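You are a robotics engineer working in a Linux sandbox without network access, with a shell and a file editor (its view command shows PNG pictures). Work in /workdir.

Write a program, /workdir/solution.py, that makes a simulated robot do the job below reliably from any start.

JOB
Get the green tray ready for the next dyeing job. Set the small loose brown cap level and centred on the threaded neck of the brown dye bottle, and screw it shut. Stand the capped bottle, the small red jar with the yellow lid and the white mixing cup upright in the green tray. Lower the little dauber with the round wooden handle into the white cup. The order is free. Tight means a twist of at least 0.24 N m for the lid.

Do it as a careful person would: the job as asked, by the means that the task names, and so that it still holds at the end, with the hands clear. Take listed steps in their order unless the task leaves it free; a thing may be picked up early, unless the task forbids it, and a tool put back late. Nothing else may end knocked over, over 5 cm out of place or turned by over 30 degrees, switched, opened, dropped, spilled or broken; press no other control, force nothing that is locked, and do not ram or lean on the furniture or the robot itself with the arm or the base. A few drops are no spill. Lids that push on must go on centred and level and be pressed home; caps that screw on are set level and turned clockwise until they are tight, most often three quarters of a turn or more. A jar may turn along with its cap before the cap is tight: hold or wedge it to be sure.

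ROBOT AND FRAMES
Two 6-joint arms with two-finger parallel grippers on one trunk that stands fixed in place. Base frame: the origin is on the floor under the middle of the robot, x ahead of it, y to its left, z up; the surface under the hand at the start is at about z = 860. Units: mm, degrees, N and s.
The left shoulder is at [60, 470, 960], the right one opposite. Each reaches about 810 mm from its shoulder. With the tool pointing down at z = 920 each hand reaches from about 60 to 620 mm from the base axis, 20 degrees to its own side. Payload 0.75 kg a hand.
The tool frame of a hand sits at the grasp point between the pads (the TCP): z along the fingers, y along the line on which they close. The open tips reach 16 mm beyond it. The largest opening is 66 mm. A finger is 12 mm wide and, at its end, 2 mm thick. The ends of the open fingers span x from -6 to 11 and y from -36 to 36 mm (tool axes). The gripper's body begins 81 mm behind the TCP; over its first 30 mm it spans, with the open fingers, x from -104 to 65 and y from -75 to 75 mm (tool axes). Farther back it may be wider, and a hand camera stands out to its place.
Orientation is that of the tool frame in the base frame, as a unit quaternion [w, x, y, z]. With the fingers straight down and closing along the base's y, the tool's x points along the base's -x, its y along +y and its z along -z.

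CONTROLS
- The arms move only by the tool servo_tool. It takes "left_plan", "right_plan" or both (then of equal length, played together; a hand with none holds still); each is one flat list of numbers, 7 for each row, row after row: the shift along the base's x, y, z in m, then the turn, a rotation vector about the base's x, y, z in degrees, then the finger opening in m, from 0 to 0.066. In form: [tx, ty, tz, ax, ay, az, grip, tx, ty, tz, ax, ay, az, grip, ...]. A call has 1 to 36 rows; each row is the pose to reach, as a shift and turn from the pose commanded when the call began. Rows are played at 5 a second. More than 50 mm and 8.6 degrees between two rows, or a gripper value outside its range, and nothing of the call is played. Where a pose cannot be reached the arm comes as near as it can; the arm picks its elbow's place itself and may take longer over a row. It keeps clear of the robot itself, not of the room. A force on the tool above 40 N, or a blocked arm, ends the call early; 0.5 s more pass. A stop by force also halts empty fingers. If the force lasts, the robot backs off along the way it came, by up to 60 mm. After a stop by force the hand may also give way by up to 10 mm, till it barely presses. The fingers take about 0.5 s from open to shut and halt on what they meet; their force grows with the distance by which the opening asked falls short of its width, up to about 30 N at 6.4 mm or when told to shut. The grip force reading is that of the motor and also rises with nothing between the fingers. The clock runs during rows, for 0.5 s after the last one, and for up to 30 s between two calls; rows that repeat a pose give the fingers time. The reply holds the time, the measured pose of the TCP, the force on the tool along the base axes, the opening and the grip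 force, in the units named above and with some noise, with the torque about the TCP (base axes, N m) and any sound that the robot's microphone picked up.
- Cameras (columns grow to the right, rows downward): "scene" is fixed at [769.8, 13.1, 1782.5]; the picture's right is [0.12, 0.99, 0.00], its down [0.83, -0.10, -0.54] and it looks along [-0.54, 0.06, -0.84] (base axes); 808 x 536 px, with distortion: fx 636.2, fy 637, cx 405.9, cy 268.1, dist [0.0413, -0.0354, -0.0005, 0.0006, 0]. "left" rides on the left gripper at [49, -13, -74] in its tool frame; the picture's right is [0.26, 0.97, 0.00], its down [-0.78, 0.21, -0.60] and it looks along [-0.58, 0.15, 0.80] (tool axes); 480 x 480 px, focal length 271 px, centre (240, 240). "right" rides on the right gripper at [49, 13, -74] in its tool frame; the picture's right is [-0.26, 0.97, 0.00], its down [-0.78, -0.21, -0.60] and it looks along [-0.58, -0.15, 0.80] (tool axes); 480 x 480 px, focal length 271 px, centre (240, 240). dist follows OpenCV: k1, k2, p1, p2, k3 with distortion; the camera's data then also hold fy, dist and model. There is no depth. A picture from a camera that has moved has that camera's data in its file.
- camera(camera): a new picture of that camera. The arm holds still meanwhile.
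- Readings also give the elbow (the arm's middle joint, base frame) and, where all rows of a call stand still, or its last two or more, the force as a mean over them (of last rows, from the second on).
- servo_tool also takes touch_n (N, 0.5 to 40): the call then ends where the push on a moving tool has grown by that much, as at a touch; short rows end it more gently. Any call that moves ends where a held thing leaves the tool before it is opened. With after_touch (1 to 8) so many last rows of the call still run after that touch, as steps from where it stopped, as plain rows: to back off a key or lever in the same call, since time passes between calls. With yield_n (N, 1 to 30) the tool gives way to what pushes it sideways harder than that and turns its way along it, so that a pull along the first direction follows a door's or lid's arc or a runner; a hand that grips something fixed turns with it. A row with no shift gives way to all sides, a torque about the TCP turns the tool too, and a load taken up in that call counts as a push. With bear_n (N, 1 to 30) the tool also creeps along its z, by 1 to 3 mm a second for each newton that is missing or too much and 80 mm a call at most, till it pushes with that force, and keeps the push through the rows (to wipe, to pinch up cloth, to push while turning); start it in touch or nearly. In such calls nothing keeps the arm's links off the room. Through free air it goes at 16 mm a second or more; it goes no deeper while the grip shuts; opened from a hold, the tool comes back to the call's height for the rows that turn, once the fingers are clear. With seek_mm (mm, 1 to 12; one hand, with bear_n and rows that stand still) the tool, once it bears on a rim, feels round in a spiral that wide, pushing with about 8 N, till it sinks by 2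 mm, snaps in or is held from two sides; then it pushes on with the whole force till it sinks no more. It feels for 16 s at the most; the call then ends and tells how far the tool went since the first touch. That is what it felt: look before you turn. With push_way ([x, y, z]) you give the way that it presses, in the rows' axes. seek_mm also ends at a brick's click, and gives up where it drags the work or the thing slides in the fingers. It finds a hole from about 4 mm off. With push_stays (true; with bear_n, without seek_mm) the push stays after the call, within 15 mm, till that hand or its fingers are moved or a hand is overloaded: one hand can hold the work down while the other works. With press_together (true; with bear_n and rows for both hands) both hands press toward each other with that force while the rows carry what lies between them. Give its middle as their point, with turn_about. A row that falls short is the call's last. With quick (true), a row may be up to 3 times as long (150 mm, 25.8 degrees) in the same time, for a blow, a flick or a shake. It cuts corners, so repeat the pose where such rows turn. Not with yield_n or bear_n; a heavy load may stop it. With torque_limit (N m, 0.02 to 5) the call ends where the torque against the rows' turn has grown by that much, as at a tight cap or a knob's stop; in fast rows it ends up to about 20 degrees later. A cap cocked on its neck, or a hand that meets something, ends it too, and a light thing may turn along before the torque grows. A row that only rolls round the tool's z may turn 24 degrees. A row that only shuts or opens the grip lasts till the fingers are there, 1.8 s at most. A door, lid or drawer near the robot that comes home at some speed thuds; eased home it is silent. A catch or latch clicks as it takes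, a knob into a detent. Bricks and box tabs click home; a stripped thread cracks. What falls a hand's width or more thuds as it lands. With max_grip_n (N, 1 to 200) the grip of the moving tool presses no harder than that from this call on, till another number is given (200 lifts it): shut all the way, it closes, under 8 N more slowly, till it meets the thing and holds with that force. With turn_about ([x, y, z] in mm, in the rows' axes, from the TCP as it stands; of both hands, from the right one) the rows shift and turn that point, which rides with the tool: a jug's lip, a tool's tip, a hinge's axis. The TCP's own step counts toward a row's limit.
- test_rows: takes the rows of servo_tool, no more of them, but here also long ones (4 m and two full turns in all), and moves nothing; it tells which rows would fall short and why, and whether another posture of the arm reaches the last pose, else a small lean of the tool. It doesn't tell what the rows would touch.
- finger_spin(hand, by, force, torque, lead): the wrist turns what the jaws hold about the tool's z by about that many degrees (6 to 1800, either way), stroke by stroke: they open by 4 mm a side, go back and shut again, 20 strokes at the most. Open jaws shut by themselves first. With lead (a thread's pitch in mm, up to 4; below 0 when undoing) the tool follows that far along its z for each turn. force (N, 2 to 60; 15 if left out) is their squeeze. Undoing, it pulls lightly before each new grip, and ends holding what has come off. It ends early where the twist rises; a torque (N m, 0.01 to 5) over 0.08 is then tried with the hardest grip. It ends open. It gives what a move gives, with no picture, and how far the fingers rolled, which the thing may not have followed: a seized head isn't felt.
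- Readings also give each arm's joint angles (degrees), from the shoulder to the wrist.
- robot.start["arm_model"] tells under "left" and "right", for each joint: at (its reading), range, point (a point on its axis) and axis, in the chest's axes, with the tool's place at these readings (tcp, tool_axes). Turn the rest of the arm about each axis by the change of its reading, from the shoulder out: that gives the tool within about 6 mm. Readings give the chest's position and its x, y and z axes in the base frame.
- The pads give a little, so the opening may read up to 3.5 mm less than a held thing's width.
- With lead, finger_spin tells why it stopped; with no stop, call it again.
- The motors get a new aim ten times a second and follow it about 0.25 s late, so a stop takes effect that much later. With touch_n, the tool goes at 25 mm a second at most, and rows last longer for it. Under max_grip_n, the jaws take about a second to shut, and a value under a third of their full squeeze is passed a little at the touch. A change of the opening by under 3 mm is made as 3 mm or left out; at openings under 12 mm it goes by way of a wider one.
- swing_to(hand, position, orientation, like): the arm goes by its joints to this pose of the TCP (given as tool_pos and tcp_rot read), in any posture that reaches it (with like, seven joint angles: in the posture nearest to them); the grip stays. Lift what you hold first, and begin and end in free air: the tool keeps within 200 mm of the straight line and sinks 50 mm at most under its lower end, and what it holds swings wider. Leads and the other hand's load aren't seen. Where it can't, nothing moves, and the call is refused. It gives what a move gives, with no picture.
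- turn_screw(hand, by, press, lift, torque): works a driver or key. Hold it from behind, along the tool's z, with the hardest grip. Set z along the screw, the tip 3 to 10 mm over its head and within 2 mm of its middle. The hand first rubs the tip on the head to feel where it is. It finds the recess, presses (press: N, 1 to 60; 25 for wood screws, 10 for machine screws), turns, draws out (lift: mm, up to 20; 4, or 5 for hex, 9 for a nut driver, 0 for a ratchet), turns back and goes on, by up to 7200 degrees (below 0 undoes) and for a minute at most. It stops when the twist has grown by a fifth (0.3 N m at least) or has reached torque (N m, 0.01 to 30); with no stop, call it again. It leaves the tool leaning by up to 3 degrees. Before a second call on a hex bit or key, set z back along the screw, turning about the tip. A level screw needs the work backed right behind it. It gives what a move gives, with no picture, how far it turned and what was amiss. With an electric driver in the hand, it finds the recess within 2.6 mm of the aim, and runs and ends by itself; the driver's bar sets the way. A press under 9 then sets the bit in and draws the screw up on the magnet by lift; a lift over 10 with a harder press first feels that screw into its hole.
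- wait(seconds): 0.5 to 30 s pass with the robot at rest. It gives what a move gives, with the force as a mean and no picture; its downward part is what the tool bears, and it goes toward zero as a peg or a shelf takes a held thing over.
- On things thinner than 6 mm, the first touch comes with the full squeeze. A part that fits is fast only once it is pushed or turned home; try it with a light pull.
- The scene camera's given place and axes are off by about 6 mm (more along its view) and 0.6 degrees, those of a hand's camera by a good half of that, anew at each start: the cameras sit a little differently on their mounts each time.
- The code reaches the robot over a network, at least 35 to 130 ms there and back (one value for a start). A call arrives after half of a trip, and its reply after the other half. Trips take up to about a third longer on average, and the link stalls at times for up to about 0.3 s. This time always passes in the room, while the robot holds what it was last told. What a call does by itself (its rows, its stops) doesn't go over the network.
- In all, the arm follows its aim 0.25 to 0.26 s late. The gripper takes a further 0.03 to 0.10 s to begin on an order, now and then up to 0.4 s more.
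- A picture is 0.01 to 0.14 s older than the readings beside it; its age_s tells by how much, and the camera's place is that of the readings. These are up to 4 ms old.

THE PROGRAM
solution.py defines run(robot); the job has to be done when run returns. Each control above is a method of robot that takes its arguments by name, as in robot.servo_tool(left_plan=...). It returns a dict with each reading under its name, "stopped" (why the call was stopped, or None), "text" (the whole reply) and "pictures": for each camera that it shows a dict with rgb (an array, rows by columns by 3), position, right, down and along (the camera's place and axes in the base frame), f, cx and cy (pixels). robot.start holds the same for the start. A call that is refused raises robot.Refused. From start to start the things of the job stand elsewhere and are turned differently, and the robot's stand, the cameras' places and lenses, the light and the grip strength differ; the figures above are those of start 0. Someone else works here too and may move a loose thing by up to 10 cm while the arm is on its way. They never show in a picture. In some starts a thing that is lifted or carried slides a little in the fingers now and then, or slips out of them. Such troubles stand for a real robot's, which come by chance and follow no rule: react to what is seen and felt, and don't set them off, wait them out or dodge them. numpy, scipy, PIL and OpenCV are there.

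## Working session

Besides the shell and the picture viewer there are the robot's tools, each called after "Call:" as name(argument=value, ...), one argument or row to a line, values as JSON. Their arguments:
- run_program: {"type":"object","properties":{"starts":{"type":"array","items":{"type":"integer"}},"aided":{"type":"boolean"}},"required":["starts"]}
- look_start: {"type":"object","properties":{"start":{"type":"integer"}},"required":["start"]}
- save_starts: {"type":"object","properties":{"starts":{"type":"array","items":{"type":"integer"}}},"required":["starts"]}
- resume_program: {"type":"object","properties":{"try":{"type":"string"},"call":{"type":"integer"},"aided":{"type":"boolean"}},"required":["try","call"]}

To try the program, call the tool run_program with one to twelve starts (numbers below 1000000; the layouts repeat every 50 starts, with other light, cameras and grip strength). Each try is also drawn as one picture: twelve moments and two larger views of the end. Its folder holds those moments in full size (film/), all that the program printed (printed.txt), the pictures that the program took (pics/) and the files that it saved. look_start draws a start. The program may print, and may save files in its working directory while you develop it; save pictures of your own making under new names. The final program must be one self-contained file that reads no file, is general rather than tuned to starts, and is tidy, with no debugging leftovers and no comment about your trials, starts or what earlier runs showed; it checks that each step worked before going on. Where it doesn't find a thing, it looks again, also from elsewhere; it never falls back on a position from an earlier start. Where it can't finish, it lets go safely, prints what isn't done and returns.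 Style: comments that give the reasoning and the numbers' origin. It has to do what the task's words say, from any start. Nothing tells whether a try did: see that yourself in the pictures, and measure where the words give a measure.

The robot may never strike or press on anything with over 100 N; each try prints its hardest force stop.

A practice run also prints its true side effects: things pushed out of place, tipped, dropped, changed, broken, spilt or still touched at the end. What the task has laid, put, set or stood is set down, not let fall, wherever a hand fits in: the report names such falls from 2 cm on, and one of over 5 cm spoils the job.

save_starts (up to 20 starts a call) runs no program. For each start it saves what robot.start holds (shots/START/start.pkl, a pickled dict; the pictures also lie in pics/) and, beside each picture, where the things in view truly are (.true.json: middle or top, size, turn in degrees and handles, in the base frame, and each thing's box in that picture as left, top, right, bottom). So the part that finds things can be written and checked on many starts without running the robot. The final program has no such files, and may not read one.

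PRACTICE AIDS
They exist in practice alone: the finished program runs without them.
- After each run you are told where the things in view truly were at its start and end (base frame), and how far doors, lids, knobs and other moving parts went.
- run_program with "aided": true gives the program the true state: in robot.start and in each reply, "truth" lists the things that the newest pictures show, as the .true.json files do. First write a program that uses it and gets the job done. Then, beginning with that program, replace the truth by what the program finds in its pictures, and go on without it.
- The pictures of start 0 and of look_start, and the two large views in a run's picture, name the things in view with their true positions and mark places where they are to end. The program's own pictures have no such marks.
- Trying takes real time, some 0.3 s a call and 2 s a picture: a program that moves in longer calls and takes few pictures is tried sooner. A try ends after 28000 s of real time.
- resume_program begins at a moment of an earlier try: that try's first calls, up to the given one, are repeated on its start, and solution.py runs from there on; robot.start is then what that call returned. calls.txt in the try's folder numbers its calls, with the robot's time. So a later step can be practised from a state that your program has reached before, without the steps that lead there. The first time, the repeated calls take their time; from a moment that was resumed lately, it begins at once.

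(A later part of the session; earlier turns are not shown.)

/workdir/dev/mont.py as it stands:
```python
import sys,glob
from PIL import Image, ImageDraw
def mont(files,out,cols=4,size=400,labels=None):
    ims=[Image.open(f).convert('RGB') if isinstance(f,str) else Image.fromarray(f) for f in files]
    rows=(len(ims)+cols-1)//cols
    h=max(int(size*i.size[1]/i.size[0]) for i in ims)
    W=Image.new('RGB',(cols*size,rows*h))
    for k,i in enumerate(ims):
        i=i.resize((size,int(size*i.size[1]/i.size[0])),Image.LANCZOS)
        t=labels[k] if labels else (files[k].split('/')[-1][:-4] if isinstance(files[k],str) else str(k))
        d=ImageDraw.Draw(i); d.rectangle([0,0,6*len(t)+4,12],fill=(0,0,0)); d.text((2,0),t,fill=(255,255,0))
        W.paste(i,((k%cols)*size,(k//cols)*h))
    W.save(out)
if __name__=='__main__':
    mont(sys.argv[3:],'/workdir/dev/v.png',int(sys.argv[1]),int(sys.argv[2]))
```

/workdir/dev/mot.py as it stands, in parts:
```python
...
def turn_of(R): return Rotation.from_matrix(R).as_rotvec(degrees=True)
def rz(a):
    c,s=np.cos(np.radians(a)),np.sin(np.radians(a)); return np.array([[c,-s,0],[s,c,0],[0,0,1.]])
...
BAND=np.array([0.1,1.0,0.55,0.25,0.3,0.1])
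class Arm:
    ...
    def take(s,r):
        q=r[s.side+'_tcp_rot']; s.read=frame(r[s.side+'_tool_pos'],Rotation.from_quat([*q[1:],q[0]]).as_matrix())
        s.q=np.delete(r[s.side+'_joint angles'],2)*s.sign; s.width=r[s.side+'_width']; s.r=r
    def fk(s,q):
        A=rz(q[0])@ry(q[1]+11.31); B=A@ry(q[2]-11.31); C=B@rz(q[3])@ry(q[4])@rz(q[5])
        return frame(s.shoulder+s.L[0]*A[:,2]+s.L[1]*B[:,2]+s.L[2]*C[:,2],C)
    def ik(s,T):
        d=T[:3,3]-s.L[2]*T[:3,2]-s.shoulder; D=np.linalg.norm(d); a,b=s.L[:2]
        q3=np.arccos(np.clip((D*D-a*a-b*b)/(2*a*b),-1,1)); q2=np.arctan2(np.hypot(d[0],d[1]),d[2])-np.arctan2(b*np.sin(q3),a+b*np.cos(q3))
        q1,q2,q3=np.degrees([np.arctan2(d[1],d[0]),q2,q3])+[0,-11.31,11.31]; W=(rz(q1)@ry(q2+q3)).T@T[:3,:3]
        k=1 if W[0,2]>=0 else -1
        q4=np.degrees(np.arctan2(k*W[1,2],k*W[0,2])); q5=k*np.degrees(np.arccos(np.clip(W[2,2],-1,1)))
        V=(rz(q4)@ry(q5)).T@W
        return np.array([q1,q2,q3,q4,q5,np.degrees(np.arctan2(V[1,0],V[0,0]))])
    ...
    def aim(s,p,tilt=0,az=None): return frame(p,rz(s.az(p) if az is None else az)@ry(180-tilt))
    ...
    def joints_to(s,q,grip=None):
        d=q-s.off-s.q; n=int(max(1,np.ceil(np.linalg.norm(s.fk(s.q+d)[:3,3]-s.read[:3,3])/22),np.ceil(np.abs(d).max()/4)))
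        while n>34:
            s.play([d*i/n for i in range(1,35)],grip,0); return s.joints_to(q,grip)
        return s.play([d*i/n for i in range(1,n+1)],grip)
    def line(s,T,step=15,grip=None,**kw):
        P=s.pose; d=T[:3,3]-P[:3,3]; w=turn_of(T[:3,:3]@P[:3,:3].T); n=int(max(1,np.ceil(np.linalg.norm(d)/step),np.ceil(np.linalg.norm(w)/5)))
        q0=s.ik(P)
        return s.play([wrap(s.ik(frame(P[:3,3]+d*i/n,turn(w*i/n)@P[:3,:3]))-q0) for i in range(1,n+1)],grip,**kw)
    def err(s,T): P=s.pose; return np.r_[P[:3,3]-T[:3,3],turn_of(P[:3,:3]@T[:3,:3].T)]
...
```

View /workdir/dev/v.png

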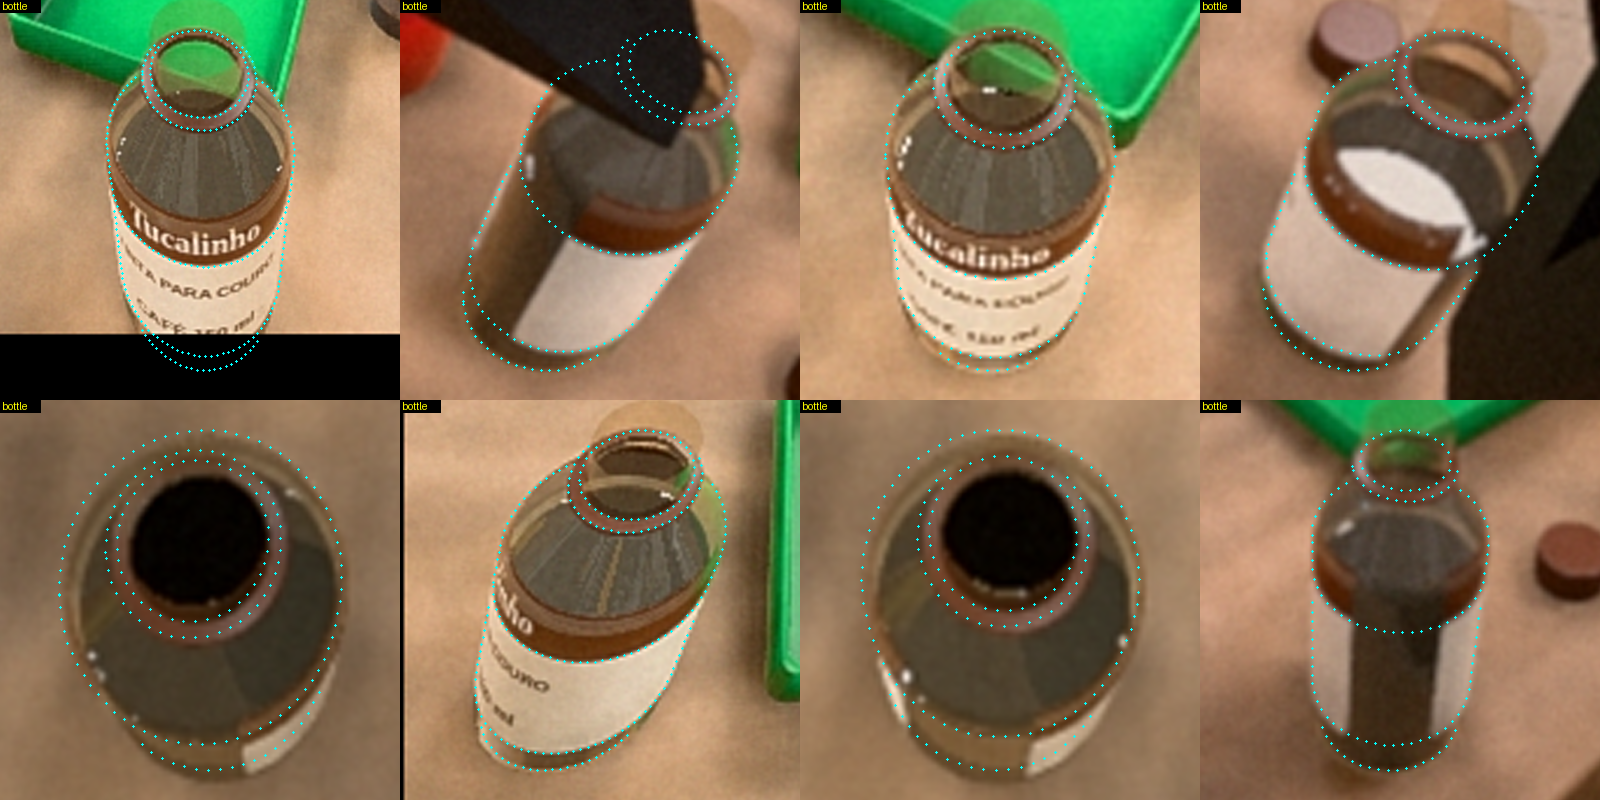

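```bash
cd /workdir/dev; cat t6.py | head -60; ls ../runs/005_start7/pics | head -40; cat ../runs/005_start7/pics/003_right.json; python3 mont.py 4 400 ../runs/005_start7/pics/0{03,05,07,10,13}_right.png ../runs/005_start7/pics/01{7,9}_left.png 2>&1 | tail -1
```

```text
from t4 import *
from mont import mont
ims=[]; W2=np.zeros((900,1400,3),np.uint8)+255
cols=[(255,0,0),(0,160,0),(0,0,255),(200,0,200),(255,128,0),(0,160,160),(0,0,0),(128,128,0)]
k=0; CAL={}
for s in D:
    for h in ('left','right'):
        d=data(s,h); x,r=fit(d,['base']); mt=x[6:12]; CAL[s,h]=x
        es=[e for e in D[s] if e[0]==h]
        g=np.median([e[2].rgb.max(2) for e in es],axis=0); g2=np.percentile([e[2].rgb.max(2) for e in es],60,axis=0)
        _,rr,cam,_=es[0]; R=Rq(rr[h+'_tcp_rot']); p=np.array(rr[h+'_tool_pos'])
        cp=np.mean([Rq(e[1][h+'_tcp_rot']).T@(e[2].p-e[1][h+'_tool_pos']) for e in es],0); cR=Rot.from_matrix([Rq(e[1][h+'_tcp_rot']).T@e[2].R for e in es]).mean().as_matrix()
        print(s,h,'nominal',cp,cR.T.ravel().round(4),'mount',mt,'base',x[12:],'res',r.std(0))
        m=cv2.resize(g2.astype(np.float32),None,fx=4,fy=4,interpolation=cv2.INTER_CUBIC)<110
        cs=max(1,1); cs=cv2.findContours(m.astype(np.uint8),cv2.RETR_LIST,cv2.CHAIN_APPROX_NONE)[0]
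        u=(np.vstack([c[:,0] for c in cs])+.5)/4
        for col,use in ((0,0),(1,1)):
            v=np.c_[(u-240)/271.2,np.ones(len(u))]@(rv(mt[3:]*use)@cR).T; o=cp+mt[:3]*use
            for j,sg in enumerate((-1,1)):
                t=(sg*33-o[1])/v[:,1]; P=o+t[:,None]*v; P=P[(t>0)&(t<150)]
                near=(sg*cp[1]>0)
                for a in P:
                    X=int(175+350*(2*col+near)+a[0]*7); Y=int(200-a[2]*7)
                    if 0<=X<1400 and 0<=Y<900 and abs(a[0])<25: W2[Y,X]=cols[k]
        k+=1
for c in range(4):
    cv2.drawMarker(W2,(175+350*c,200),(0,0,0)); cv2.line(W2,(175+350*c-42,88),(175+350*c+42,88),(150,150,150))
cv2.imwrite('v.png',W2[:700]); pickle.dump(CAL,open('calx.pkl','wb'))
000_left.json
000_left.png
000_right.json
000_right.png
000_scene.json
000_scene.png
003_right.json
003_right.png
006_right.json
006_right.png
008_right.json
008_right.png
010_right.json
010_right.png
013_right.json
013_right.png
017_left.json
017_left.png
019_left.json
019_left.png
021_left.json
021_left.png
023_left.json
023_left.png
026_left.json
026_left.png
034_left.json
034_left.png
042_left.json
042_left.png
045_left.json
045_left.png
047_left.json
047_left.png
049_left.json
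049_left.png
052_right.json
052_right.png
053_scene.json
053_scene.png
{"position": [187.4, -232.6, 1160.1], "right": [-0.6264, 0.7762, 0.0713], "down": [0.6628, 0.4822, 0.5729], "along": [0.4103, 0.4061, -0.8165], "f": 271.2, "cx": 240.0, "cy": 240.0, "age_s": 0.016}FileNotFoundError: [Errno 2] No such file or directory: '../runs/005_start7/pics/005_right.png'
```

```bash
cd /workdir; cat > solution.py <<'E'
import sys; sys.path.insert(0,'/workdir/dev')
from mot import *
def run(robot):
    L,R=Arm(robot,'left'),Arm(robot,'right')
    R.joints_to(R.ik(R.aim([300,-450,1100])))
    rng=np.random.default_rng(0); A=L
    def seq(ds):
        base=A.fk(A.q); rows=[]
        for d in ds:
            T=A.fk(A.q+d); rows+=[*(T[:3,3]-base[:3,3])/1000,*turn_of(T[:3,:3]@base[:3,:3].T),.066]
        A.take(robot.servo_tool(left_plan=[float(x) for x in rows]))
    V=np.array([1,1,-1,1,1,1.])
    def mA(e): seq([e-V*(BAND*1.3+.2)]*2+[e,e+V*BAND*.6,e+V*BAND,e+V*BAND,e+V*BAND,e])
    def mB(e): seq([e+V*BAND*a*(-1)**k for k,a in enumerate((1.7,1.5,1.3,1.1,.9,.7,.5)) for _ in (0,1)]+[e])
    def mC(e): l=np.sign(e)*BAND*.7*(abs(e)>.05); seq([e+l]*3+[e])
    def mD(e): seq([e]*2)
    for rr in (400,490):
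        p=np.array([60+rr*.85,470-rr*.527,1010.]); T=A.aim(p)
        A.joints_to(A.ik(A.aim(p+[0,0,50]))); A.line(T); seq([-A.slack]*2); A.slack*=0
        for nm,m in (('A',mA),('B',mB),('C',mC),('D',mD)):
          for t in range(2):
            T=A.aim(p+rng.uniform(-4,4,3)); out=[]
            for k in range(6):
                m(A.ik(T)-A.ik(A.pose)); e=A.err(T); out.append(rz(-A.q[0])@e[:3])
            print(rr,nm,*out,'F',rz(-A.q[0])@A.r['left_ft_force'])
E
```

```text
(no output)
```

Call:
run_program(
  starts=[2,11],
  aided=true,
)

```text
start 2: the program ran to its end; ended at 211 s after 103 calls; force stops 0; side effects: none; picture: runs/010_start2/film.png
truly, at the start (base frame, mm): leather dye bottle middle [349.0, 99.0, 924.0], turned -65.0 degrees; finished work tray top [405.0, -143.0, 863.0], turned 90.0 degrees; shoe cream jar middle [517.0, 77.0, 890.0], turned 58.0 degrees; mixing cup middle [270.0, -202.0, 898.0], turned 75.0 degrees; polish dauber middle [259.0, -113.0, 895.0], turned -55.0 degrees; lid middle [260.0, -43.0, 868.0], turned 90.0 degrees; finished work tray middle [405.0, -143.0, 872.0], turned 90.0 degrees; polish tin middle [520.0, -213.0, 872.0], turned -61.0 degrees; open polish tin middle [530.0, -13.0, 867.0], turned -90.0 degrees; polish tin middle [520.0, -298.0, 872.0], turned -25.0 degrees; polish drawer middle [385.0, 116.0, 740.0], slid to 0.0 (shut 0.0, open 336.0); brush drawer middle [385.0, -353.0, 740.0], slid to 0.0 (shut 0.0, open 336.0)
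truly, at the end (base frame, mm): leather dye bottle middle [349.0, 99.0, 924.0], turned -65.0 degrees; finished work tray top [405.0, -143.0, 863.0], turned 90.0 degrees; shoe cream jar middle [517.0, 77.0, 890.0], turned 58.0 degrees; mixing cup middle [270.0, -202.0, 898.0], turned 75.0 degrees; polish dauber middle [259.0, -113.0, 895.0], turned -55.0 degrees; faded bag flap middle [650.0, 260.0, 862.0], turned -90.0 degrees; open polish tin middle [530.0, -13.0, 867.0], turned -90.0 degrees; polish drawer middle [385.0, 116.0, 740.0], slid to 0.0 (shut 0.0, open 336.0); sealer timer dial middle [737.0, 40.0, 890.0], turned to 0.0 degrees (shut 0.0, open 180.0); polish tin middle [520.0, -298.0, 872.0], turned -25.0 degrees; lid middle [260.0, -43.0, 868.0], turned 90.0 degrees; button pack middle [670.0, -73.0, 863.0], turned -91.0 degrees; finished work tray middle [405.0, -143.0, 872.0], turned 90.0 degrees; polish tin middle [520.0, -213.0, 872.0], turned -61.0 degrees; foil stamper switch middle [857.0, 315.0, 900.0], turned to 0.0 degrees (shut 0.0, open 70.0); button pack middle [670.0, -168.0, 863.0], turned -92.0 degrees
truly, parts that move: polish drawer slides from 0 (shut) to 336 (open) mm: 0 at the start, 0 to 0 on the way, 0 at the end; brush drawer slides from 0 (shut) to 336 (open) mm: 0 at the start, 0 to 0 on the way, 0 at the end; sealer timer dial turns from 0 (shut) to 180 (open) degrees: 0 at the start, 0 to 0 on the way, 0 at the end; foil stamper switch turns from 0 (shut) to 70 (open) degrees: 0 at the start, 0 to 0 on the way, 0 at the end
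400 A [-0.6 -0.4  6.3] [-0.3  0.7  0.1] [ 0.2  0.5 -0.2] [-0.2 -0.7  0.2] [1.1 0.5 0.1] [-0.7 -0.6 -0.2] F [ 1.  -1.2 -0.7]
400 A [0.9 0.6 1.8] [-1.3 -0.8 -1.8] [2.  1.3 0.6] [-1.7  0.2  0.9] [ 0.4  0.5 -0. ] [-0.9  0.1 -0.9] F [9.3 1.3 4.6]
400 B [ 0.4 -1.3 -2.6] [1.4 0.1 2.1] [-1.8 -1.6 -0.1] [-0.9  1.3  1.1] [ 0.9  0.3 -0.7] [ 0.4 -0.5 -1. ] F [ 6.2 -0.3  1.7]
400 B [-1.7  0.2  1.8] [ 2.4 -0.9 -3.2] [-0.6  1.4  2.5] [-0.2 -0.5 -1.2] [ 0.2 -0.4 -0.6] [-0.5  1.1  2.7] F [-6.8  0.9 -4.8]
400 C [0.3 0.4 0.7] [-0.9 -1.  -1.2] [ 0.2 -0.4  0.9] [-0.9  0.3 -1.3] [ 2.3 -0.3  1.2] [-1.4  0.4 -3.5] F [5.5 0.8 0. ]
400 C [ 1.7 -1.1  0.2] [-0.8  0.2  0.6] [-0.2  0.3  3.1] [-0.4  1.4  1.2] [-0.7  0.6  0.1] [ 0.9 -0.6 -0.1] F [ 1.2  0.7 -0.2]
400 D [-1.7  1.1  4.3] [-0.1  0.  -1.6] [ 0.1 -0.7 -1.4] [ 0.5 -0.7 -1. ] [ 0.8 -0.9 -0.4] [ 0.9 -0.9 -0.3] F [-8.7 -1.3 -4.1]
400 D [ 1.1 -0.4 -4.8] [-0.2  1.3 -3.2] [1.4 1.8 1. ] [ 0.3 -0.3 -0.2] [ 0.1 -0.2 -0.1] [-0.4 -0.6  0. ] F [11.9  0.1 -0.3]
490 A [ 1.  -0.1  8.5] [ 0.4 -0.4 -2.3] [-1.2  0.9  0.5] [ 0.1 -0.7  1.4] [-0.2 -0.2 -0.5] [-0.4  0.8 -0.3] F [-6.5  0.7 -3.4]
490 A [ 1.9 -0.7  0.3] [-0.9 -0.1 -1. ] [-0.7  0.3  0.3] [ 0.7 -0.8  0.7] [ 0.5  0.8 -0.6] [-0.4  1.4 -0.3] F [-2.4 -0.6 -1.8]
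490 B [-0.4 -0.2  2.1] [-1.1  0.2 -1.1] [ 2.  -2.3 -2.8] [-0.7  0.9 -3.3] [-1.9  0.8  4.5] [ 1.2 -0.5 -2.9] F [-5.1 -0.5 -5.8]
490 B [ 1.  -0.6  4.7] [-0.5 -0.1 -1.9] [0.4 0.3 1.7] [-2.5 -0.1 -4.5] [1.  0.2 1. ] [ 1.9 -0.3 -0.3] F [-5.8  1.1 -4.8]
490 C [-1.7 -0.7 -3.9] [1.4 0.2 0. ] [-1.3  0.4  0.5] [1.  0.5 0.3] [0.5 1.5 0.4] [-1.3 -1.3 -1. ] F [ 1.1  1.6 -2.9]
490 C [-0.4  1.6  2.2] [-0.  -1.   2.4] [ 0.2 -1.7  0.9] [0.  0.6 3. ] [ 0.2  0.5 -0.9] [ 0.   0.4 -3.9] F [13.5  0.7  3.2]
490 D [-1.1 -0.1  4.7] [-0.5 -0.1  4.8] [ 0.1 -1.   0.1] [ 0.2 -0.9  0.1] [0.3 0.9 0.1] [ 0.4  0.9 -0. ] F [-3.5  0.1  1.9]
490 D [-1.2 -0.9 -0.8] [ 1.  -1.5 -0.1] [ 1.1 -0.6 -0.7] [ 0.1  1.1 -6.2] [ 0.4  2.3 -5.3] [ 0.6  0.  -3.9] F [-0.6  0.1 -6.5]

start 11: the program ran to its end; ended at 207 s after 103 calls; force stops 0; side effects: none; picture: runs/010_start11/film.png
truly, at the start (base frame, mm): leather dye bottle middle [334.0, -63.0, 924.0], turned 23.0 degrees; finished work tray top [405.0, -244.0, 863.0], turned 90.0 degrees; shoe cream jar middle [579.0, -13.0, 890.0], turned -45.0 degrees; mixing cup middle [410.0, -428.0, 898.0], turned -180.0 degrees; polish dauber middle [241.0, -207.0, 895.0], turned 145.0 degrees; dusty shoe middle [551.0, 570.0, 902.0], turned -86.0 degrees; polish tin middle [520.0, -399.0, 872.0], turned -25.0 degrees; finished work tray middle [405.0, -244.0, 872.0], turned 90.0 degrees; polish tin middle [520.0, -314.0, 872.0], turned -61.0 degrees; lid middle [260.0, -144.0, 868.0], turned 90.0 degrees; stiffened felt disc middle [685.0, 586.0, 861.0], turned -90.0 degrees; stiffened felt disc middle [685.0, 648.0, 861.0], turned -90.0 degrees; button pack middle [670.0, -364.0, 863.0], turned -91.0 degrees; card holder middle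 [730.0, 350.0, 862.0], turned -95.0 degrees; ribbon reel middle [680.0, -544.0, 875.0], turned -90.0 degrees
truly, at the end (base frame, mm): leather dye bottle middle [334.0, -63.0, 924.0], turned 23.0 degrees; finished work tray top [405.0, -244.0, 863.0], turned 90.0 degrees; shoe cream jar middle [579.0, -13.0, 890.0], turned -45.0 degrees; mixing cup middle [410.0, -428.0, 898.0], turned -180.0 degrees; polish dauber middle [241.0, -207.0, 895.0], turned 145.0 degrees; card holder middle [730.0, 350.0, 862.0], turned -95.0 degrees; polish tin middle [520.0, -399.0, 872.0], turned -25.0 degrees; finished work tray middle [405.0, -244.0, 872.0], turned 90.0 degrees; polish tin middle [520.0, -314.0, 872.0], turned -61.0 degrees; open polish tin middle [530.0, -114.0, 867.0], turned -90.0 degrees; dusty shoe middle [551.0, 570.0, 902.0], turned -86.0 degrees; lid middle [260.0, -144.0, 868.0], turned 90.0 degrees; sealer timer dial middle [738.0, -60.0, 890.0], turned to 0.0 degrees (shut 0.0, open 180.0); foil stamper ram middle [870.0, 330.0, 999.0], slid to 0.0 (shut 0.0, open 40.0); button pack middle [670.0, -364.0, 863.0], turned -91.0 degrees; button pack middle [670.0, -174.0, 863.0], turned -91.0 degrees
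truly, parts that move: sealer timer dial turns from 0 (shut) to 180 (open) degrees: 0 at the start, 0 to 0 on the way, 0 at the end; foil stamper ram slides from 0 (shut) to 40 (open) mm: 0 at the start, 0 to 0 on the way, 0 at the end
400 A [0.9 0.7 1.3] [ 0.2 -0.4  1.5] [-0.4 -0.3 -1.2] [-0.3 -0.  -0.4] [-0.6  0.6  1.8] [ 1.4 -0.6 -0.9] F [ 4.1 -0.7  1.6]
400 A [0.9 0.6 1.2] [-1.7 -0.2 -0.9] [ 0.9  0.2 -1.7] [-0.1 -0.2  1.8] [-1.8  0.2  0.5] [ 1.8 -0.3 -1.3] F [7.1 0.1 3.7]
400 B [-0.9 -0.7 -0.4] [ 0.5  0.4 -0.4] [-0.4 -0.   0.1] [0.7 0.6 0.3] [0.1 0.3 0.6] [-0.5 -0.8 -0.8] F [-0.7 -1.  -3.2]
400 B [ 1.4  0.4 -0.1] [-1.5 -0.7 -0.7] [ 0.5 -0.1  0.6] [-0.3  0.2  1.3] [ 1.   0.8 -1.7] [-1.3 -1.3  1.2] F [ 1.3 -0.2 -0.4]
400 C [0.5 1.3 0.8] [-0.3  0.1  0.6] [-0.2  0.2 -0. ] [-0.1 -0.5  0.1] [ 0.6 -0.4 -1.3] [ 0.3 -0.1  2.7] F [-0.  -1.1  0.4]
400 C [ 0.8  0.  -4.8] [-1.  -0.1 -0.7] [0.5 0.9 0.4] [-0.5 -0.2  0.8] [ 1.  -0.5  0.5] [-0.8  0.7  0.4] F [3.8 0.2 2.5]
400 D [-1.4  0.4  4.5] [-0.4 -0.2  1.9] [ 0.1 -0.5 -0.1] [ 0.2 -0.5 -0.6] [ 0.4 -0.6 -0.7] [ 0.2  0.6 -0.6] F [-9.7 -0.1 -3.9]
400 D [-0.  -0.3 -4.6] [ 0.3 -0.1 -4.1] [ 0.4  0.1 -3.7] [1.  0.3 0.8] [1.  0.9 1.7] [0.3 0.6 1.9] F [ 4.8  0.4 -2.8]
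490 A [-0.3 -0.3  0.7] [ 0.1 -0.2  0.3] [ 0.1 -0.1  0.5] [-0.7  0.3 -0.6] [ 0.8 -0.6  0.1] [-0.3  0.7 -1.1] F [2.1 0.1 1.2]
490 A [0.3 0.4 0.8] [-0.1 -1.2 -0.8] [-0.9  1.2 -1.5] [-0.4 -0.6  2.3] [ 0.4 -0.  -0.3] [ 0.2  1.2 -1.5] F [-9.   1.2 -5.6]
490 B [-0.8 -1.8  1.5] [ 0.4  0.6 -0.3] [ 0.1 -0.  -0.2] [-0.5 -0.5 -1.7] [ 0.3 -0.6  2.2] [ 0.   0.9 -2.5] F [4.  1.4 0.8]
490 B [ 0.3 -1.4  2. ] [-0.3  0.4 -0.8] [0.3 1.9 1.4] [ 0.3 -0.4 -1.9] [ 0.4 -0.6  0.4] [-0.7  0.6  2. ] F [-10.2   1.   -6.4]
490 C [ 0.7 -1.  -4. ] [-0.2  1.1 -1.8] [ 1.  -0.2 -1.6] [-0.4 -1.   0.7] [-0.7  0.6  1.8] [-0.3 -0.1  1.2] F [-11.4   0.6  -8. ]
490 C [-0.6  1.8  1.7] [-0.  -0.7  3.3] [-1.  -0.7 -1.9] [ 0.2 -0.1  3.9] [ 0.7 -0.2 -1.3] [-1.4  0.2 -0.9] F [-16.7  -0.7  -7.7]
490 D [-1.6  0.6  1.7] [1.9 0.3 2.5] [1.6 0.1 1.9] [-0.  -0.2 -1.3] [-0.  -0.2 -1.6] [ 0.4 -0.8 -2.2] F [ 7.3 -1.2  3.8]
490 D [-1.3 -0.3  0.8] [-0.5  0.6  2.3] [0.5 0.3 0.1] [0.5 0.3 0.2] [0.2 0.  0.2] [ 0.3 -0.4 -0.1] F [ 3.6 -0.   5.9]
```

```bash
mkdir -p /workdir/dev/src; cd /workdir/dev; cat > src/a_arm.py <<'E'
import numpy as np
import cv2
from numpy.linalg import inv, norm
from scipy.spatial.transform import Rotation

BENCH = 860.0       # height of the bench top (task sheet)
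WIDE = 66.0         # largest finger opening (task sheet)
UP = np.array([0.0, 0.0, 1.0])


class Trouble(Exception):
    """A step did not work out; the text says what was seen or felt."""


# ---------------------------------------------------------------- geometry

def frame(position, rotation=np.eye(3)):
    pose = np.eye(4)
    pose[:3, :3], pose[:3, 3] = rotation, position
    return pose


def nudge(change):
    """The pose of a small change: a shift, then a rotation vector in degrees."""
    return frame(change[:3], cv2.Rodrigues(np.radians(change[3:6]))[0])


def about_z(degrees):
    c, s = np.cos(np.radians(degrees)), np.sin(np.radians(degrees))
    return np.array([[c, -s, 0], [s, c, 0], [0, 0, 1]])


def about_y(degrees):
    c, s = np.cos(np.radians(degrees)), np.sin(np.radians(degrees))
    return np.array([[c, 0, s], [0, 1, 0], [-s, 0, c]])


def carry(pose, points):
    return points @ pose[:3, :3].T + pose[:3, 3]


def angle(y, x):
    return np.degrees(np.arctan2(y, x))


def grid(xs, ys):
    return np.stack(np.meshgrid(xs, ys, indexing='ij'), -1).reshape(-1, 2)


def square(half, step):
    """Offsets on a square grid around zero."""
    ticks = np.arange(-round(half / step), round(half / step) + 1) * step
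    return grid(ticks, ticks)


# -------------------------------------------------------------------- arms

class Arm:
    """One arm. It is sent to aims: [x, y, z, tilt, roll] of the true TCP.

    The tool always stays in the upright plane through the shoulder. Tilt 0 is
    straight down and 90 level, away from the shoulder; roll is about the tool.
    """

    # The upper arm is cranked: its line from shoulder to elbow runs 60 mm
    # aside in 300 mm (arm model).
    CRANK = 11.31
    # Measured friction: how far each joint trails its command, in degrees.
    TRAIL = np.array([0.1, 1.0, 0.55, 0.25, 0.3, 0.1])

    def __init__(self, robot, side):
        self.robot, self.side = robot, side
        model = robot.start['arm_model'][side]
        points = np.array(model['point'] + [model['tcp']])[[1, 3, 5, 7]]
        self.shoulder = points[0] + robot.start['chest position']
        self.links = norm(np.diff(points, axis=0), axis=1)
        # One arm is the other's mirror image, so its twisting joints count backwards.
        up = np.sign(model['axis'][0][2])
        self.signs = np.array([up, 1, 1, up, 1, up])
        self.errors = np.zeros(6)   # true joint angles minus read ones
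        self.opening = WIDE
        self.note(robot.start)
        self.camera = inv(self.read) @ camera_frame(robot.start['pictures'][side])

    def note(self, reply):
        def reading(name):
            return np.array(reply[f'{self.side}_{name}'], float)
        turn = Rotation.from_quat(np.roll(reading('tcp_rot'), -1))
        self.read = frame(reading('tool_pos'), turn.as_matrix())
        self.joints = np.delete(reading('joint angles'), 2) * self.signs
        self.width = float(reading('width'))
        self.force, self.moment = reading('ft_force'), reading('moment')
        self.stopped = reply.get('stopped')
        self.text = reply.get('text')

    def forward(self, joints):
        upper = about_z(joints[0]) @ about_y(joints[1] + self.CRANK)
        fore = upper @ about_y(joints[2] - self.CRANK)
        tool = fore @ about_z(joints[3]) @ about_y(joints[4]) @ about_z(joints[5])
        return frame(self.shoulder + self.links @ [upper[:, 2], fore[:, 2], tool[:, 2]], tool)

    def heading(self, point):
        return angle(point[1] - self.shoulder[1], point[0] - self.shoulder[0])

    def pose_at(self, aim):
        return frame(aim[:3], about_z(self.heading(aim)) @ about_y(180 - aim[3]) @ about_z(aim[4]))

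    def wrist_at(self, aim):
        """From the shoulder to the wrist: outwards and upwards."""
        tilt = np.radians(aim[3])
        return np.array([norm(aim[:2] - self.shoulder[:2]) - self.links[2] * np.sin(tilt),
                         aim[2] - self.shoulder[2] + self.links[2] * np.cos(tilt)])

    def joints_at(self, aim):
        wrist = self.wrist_at(aim)
        a, b = self.links[:2]
        bend = np.arccos(np.clip((wrist @ wrist - a * a - b * b) / (2 * a * b), -1, 1))
        lean = angle(*wrist) - angle(b * np.sin(bend), a + b * np.cos(bend))
        bend = np.degrees(bend)
        return np.array([self.heading(aim), lean - self.CRANK, bend + self.CRANK,
                         0, 180 - aim[3] - lean - bend, aim[4]])

    def reaches(self, aim):
        """Is the aim well inside the joints' ranges (arm model)?

        With the wrist over 580 mm out the elbow is so straight that its
        friction alone reads as the 40 N that stop a move.
        """
        wrist, joints = self.wrist_at(aim), self.joints_at(aim)
        return wrist[0] > 100 and norm(wrist) < 580 and joints[1] < 66 and -100 < joints[4] < 120

    @property
    def pose(self):
        return self.forward(self.joints + self.errors) @ inv(self.forward(self.joints)) @ self.read

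    @property
    def aim(self):
        pose = self.pose
        local = about_z(-self.heading(pose[:3, 3])) @ pose[:3, :3]
        tilt = angle(local[0, 2], -local[2, 2])
        rolled = about_y(tilt - 180) @ local
        return np.r_[pose[:3, 3], tilt, angle(rolled[1, 0], rolled[0, 0])]

    def play(self, poses, **options):
        """Sends one row for each pose, as the change from the pose now read."""
        rows = []
        for pose in poses:
            turn = Rotation.from_matrix(pose[:3, :3] @ self.read[:3, :3].T)
            rows += [*(pose[:3, 3] - self.read[:3, 3]) / 1000, *turn.as_rotvec(degrees=True),
                     self.opening / 1000]
        self.note(self.robot.servo_tool(**{self.side + '_plan': [float(v) for v in rows]}, **options))

    def follow(self, aims, **options):
        """Runs through closely spaced aims.

        Each joint is led by most of what it trails (all of it would overshoot).
        The last row takes the lead back, so every call starts unstrained.
        """
        for first in range(0, len(aims), 30):
            poses, lead, mark = [], np.zeros(6), self.joints + self.errors
            for aim in aims[first:first + 30]:
                joints = self.joints_at(aim)
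                moving = abs(joints - mark) > 0.1   # the readings' step
                lead = np.where(moving, 0.8 * self.TRAIL * np.sign(joints - mark), lead)
                mark = np.where(moving, joints, mark)
                poses.append(self.forward(joints - self.errors + lead))
            self.play(poses + poses[-1:] * 2 + [self.forward(joints - self.errors)], **options)
            if self.stopped:
                return

    def move(self, *aims, step=25.0):
        """Goes in straight lines through the aims, step mm a row."""
        self.follow(between([self.aim, *aims], step))
        if self.stopped:
            raise Trouble(f'the {self.side} arm was stopped: {self.stopped}')

    def settle(self, aim, aside=1.5, height=2.5):
        """Corrects until the TCP is that near the aim; each move scatters by about 1 mm."""
        for _ in range(8):
            miss = self.aim - aim
            if norm(miss[:2]) < aside and abs(miss[2]) < height and norm(miss[3:]) < 1.5:
                return
            self.move(aim, step=10)

    def grip(self, opening, force=200):
        self.opening = opening
        self.play([self.read] * 2, max_grip_n=force)


def between(aims, step):
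    """Aims along straight lines, at most step mm and step / 5 degrees apart."""
    path = []
    for start, end in zip(aims, aims[1:]):
        change = end - start
        count = int(np.ceil(max(norm(change[:3]), 5 * norm(change[3:]), 0.1) / step))
        path += [start + change * (k + 1) / count for k in range(count)]
    return path


def camera_frame(picture):
    axes = np.transpose([picture['right'], picture['down'], picture['along']])
    return frame(picture['position'], Rotation.from_matrix(axes).as_matrix())
E
cat > rec.py <<'E'
import pickle,cv2,numpy as np
class Rec:
    """records calls and replies for offline replay"""
    def __init__(s,robot): s.r=robot; s.start=robot.start; s.Refused=robot.Refused; s.log=[('start',{},robot.start)]; s.last=robot.start
    def __getattr__(s,n):
        def f(**k):
            r=getattr(s.r,n)(**k); s.log.append((n,k,r)); s.last=r; return r
        return f
    def save(s):
        out=[]
        for n,k,r in s.log:
            r=dict(r); r['pictures']={c:{**p,'rgb':cv2.imencode('.png',p['rgb'])[1]} for c,p in (r.get('pictures') or {}).items()}; out.append((n,k,r))
        pickle.dump(out,open('log.pkl','wb'))
def load(f):
    L=pickle.load(open(f,'rb'))
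    for n,k,r in L:
        for p in r['pictures'].values(): p['rgb']=cv2.imdecode(p['rgb'],1)
    return L
NAMES={'leather dye bottle':'bottle','finished work tray':'tray','shoe cream jar':'jar','mixing cup':'cup','polish dauber':'dauber','lid':'cap'}
def truth(r):
    t=r.get('truth') or []
    if isinstance(t,dict): t=t.get('things',[])
    return {NAMES[x['name']]:np.array(x['centre'],float) for x in t if x['name'] in NAMES and 'centre' in x}
E
cd ..; cat > solution.py <<'E'
import sys; sys.path.insert(0,'/workdir/dev'); sys.path.insert(0,'/workdir/dev/src')
from a_arm import *
from rec import *
def viewpoint(arm,target,height,tilt,roll):
    for tilt in range(tilt,66,5):
        aim=np.r_[(target[:2]+arm.shoulder[:2])/2,height,tilt,roll]
        for _ in range(8):
            pose=arm.pose_at(aim); cam=pose@arm.camera; ray=cam[:3,:3]@[0,-0.35,1]
            hit=cam[:3,3]+ray*(target[2]-cam[2,3])/min(ray[2],-0.2); aim[:2]+=0.5*(target[:2]-hit[:2])
        if arm.reaches(aim) and aim[0]<620: return aim
def run(robot):
    robot=Rec(robot); arms=[Arm(robot,s) for s in('left','right')]
    park=lambda a:a.move(np.r_[a.shoulder[:2]+[240,0],1120,0,0])
    T=truth(robot.start)
    try:
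        for a in arms: park(a)
        T.update(truth(robot.camera(camera='scene'))); tray=T['tray']
        for a in arms:
            s=np.sign(a.shoulder[1])
            for tg,h,tilt,roll in ((tray+[-60,250*s,0],1180,0,0),(tray+[-60,0,0],1180,0,0),(tray,1130,0,80),(tray,1080,20,0),(tray,1130,0,-80)):
                aim=viewpoint(a,tg,h,tilt,roll); print(a.side,aim if aim is None else aim.round())
                if aim is None: continue
                a.move(aim); print('  miss',(a.aim-aim).round(1)); T.update(truth(robot.camera(camera=a.side)))
            for n,z,w in (('cap',18,45),('dauber',62,40),('cup',62,25),('jar',38,66),('bottle',78,66)):
                if n not in T: continue
                for tilt in (0,15,30,45):
                    g=np.r_[T[n][:2],860+z,tilt,0]; g[:3]+=25*UP-70*a.pose_at(g)[:3,2]; g[2]=max(g[2],1000)
                    if a.reaches(g):
                        hi=g.copy(); hi[2]=1070; hi[3]+=15; cur=a.aim; cur[2]=max(cur[2],1070); cur[3]+=15; a.opening=w
                        a.move(cur,hi,g); print(n,g.round(),(a.aim-g).round(1)); robot.camera(camera=a.side); break
            cur=a.aim; cur[2]=1080; cur[3]+=15; a.opening=66; a.move(cur); park(a)
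    finally: robot.save()
E
```

```text
(no output)
```

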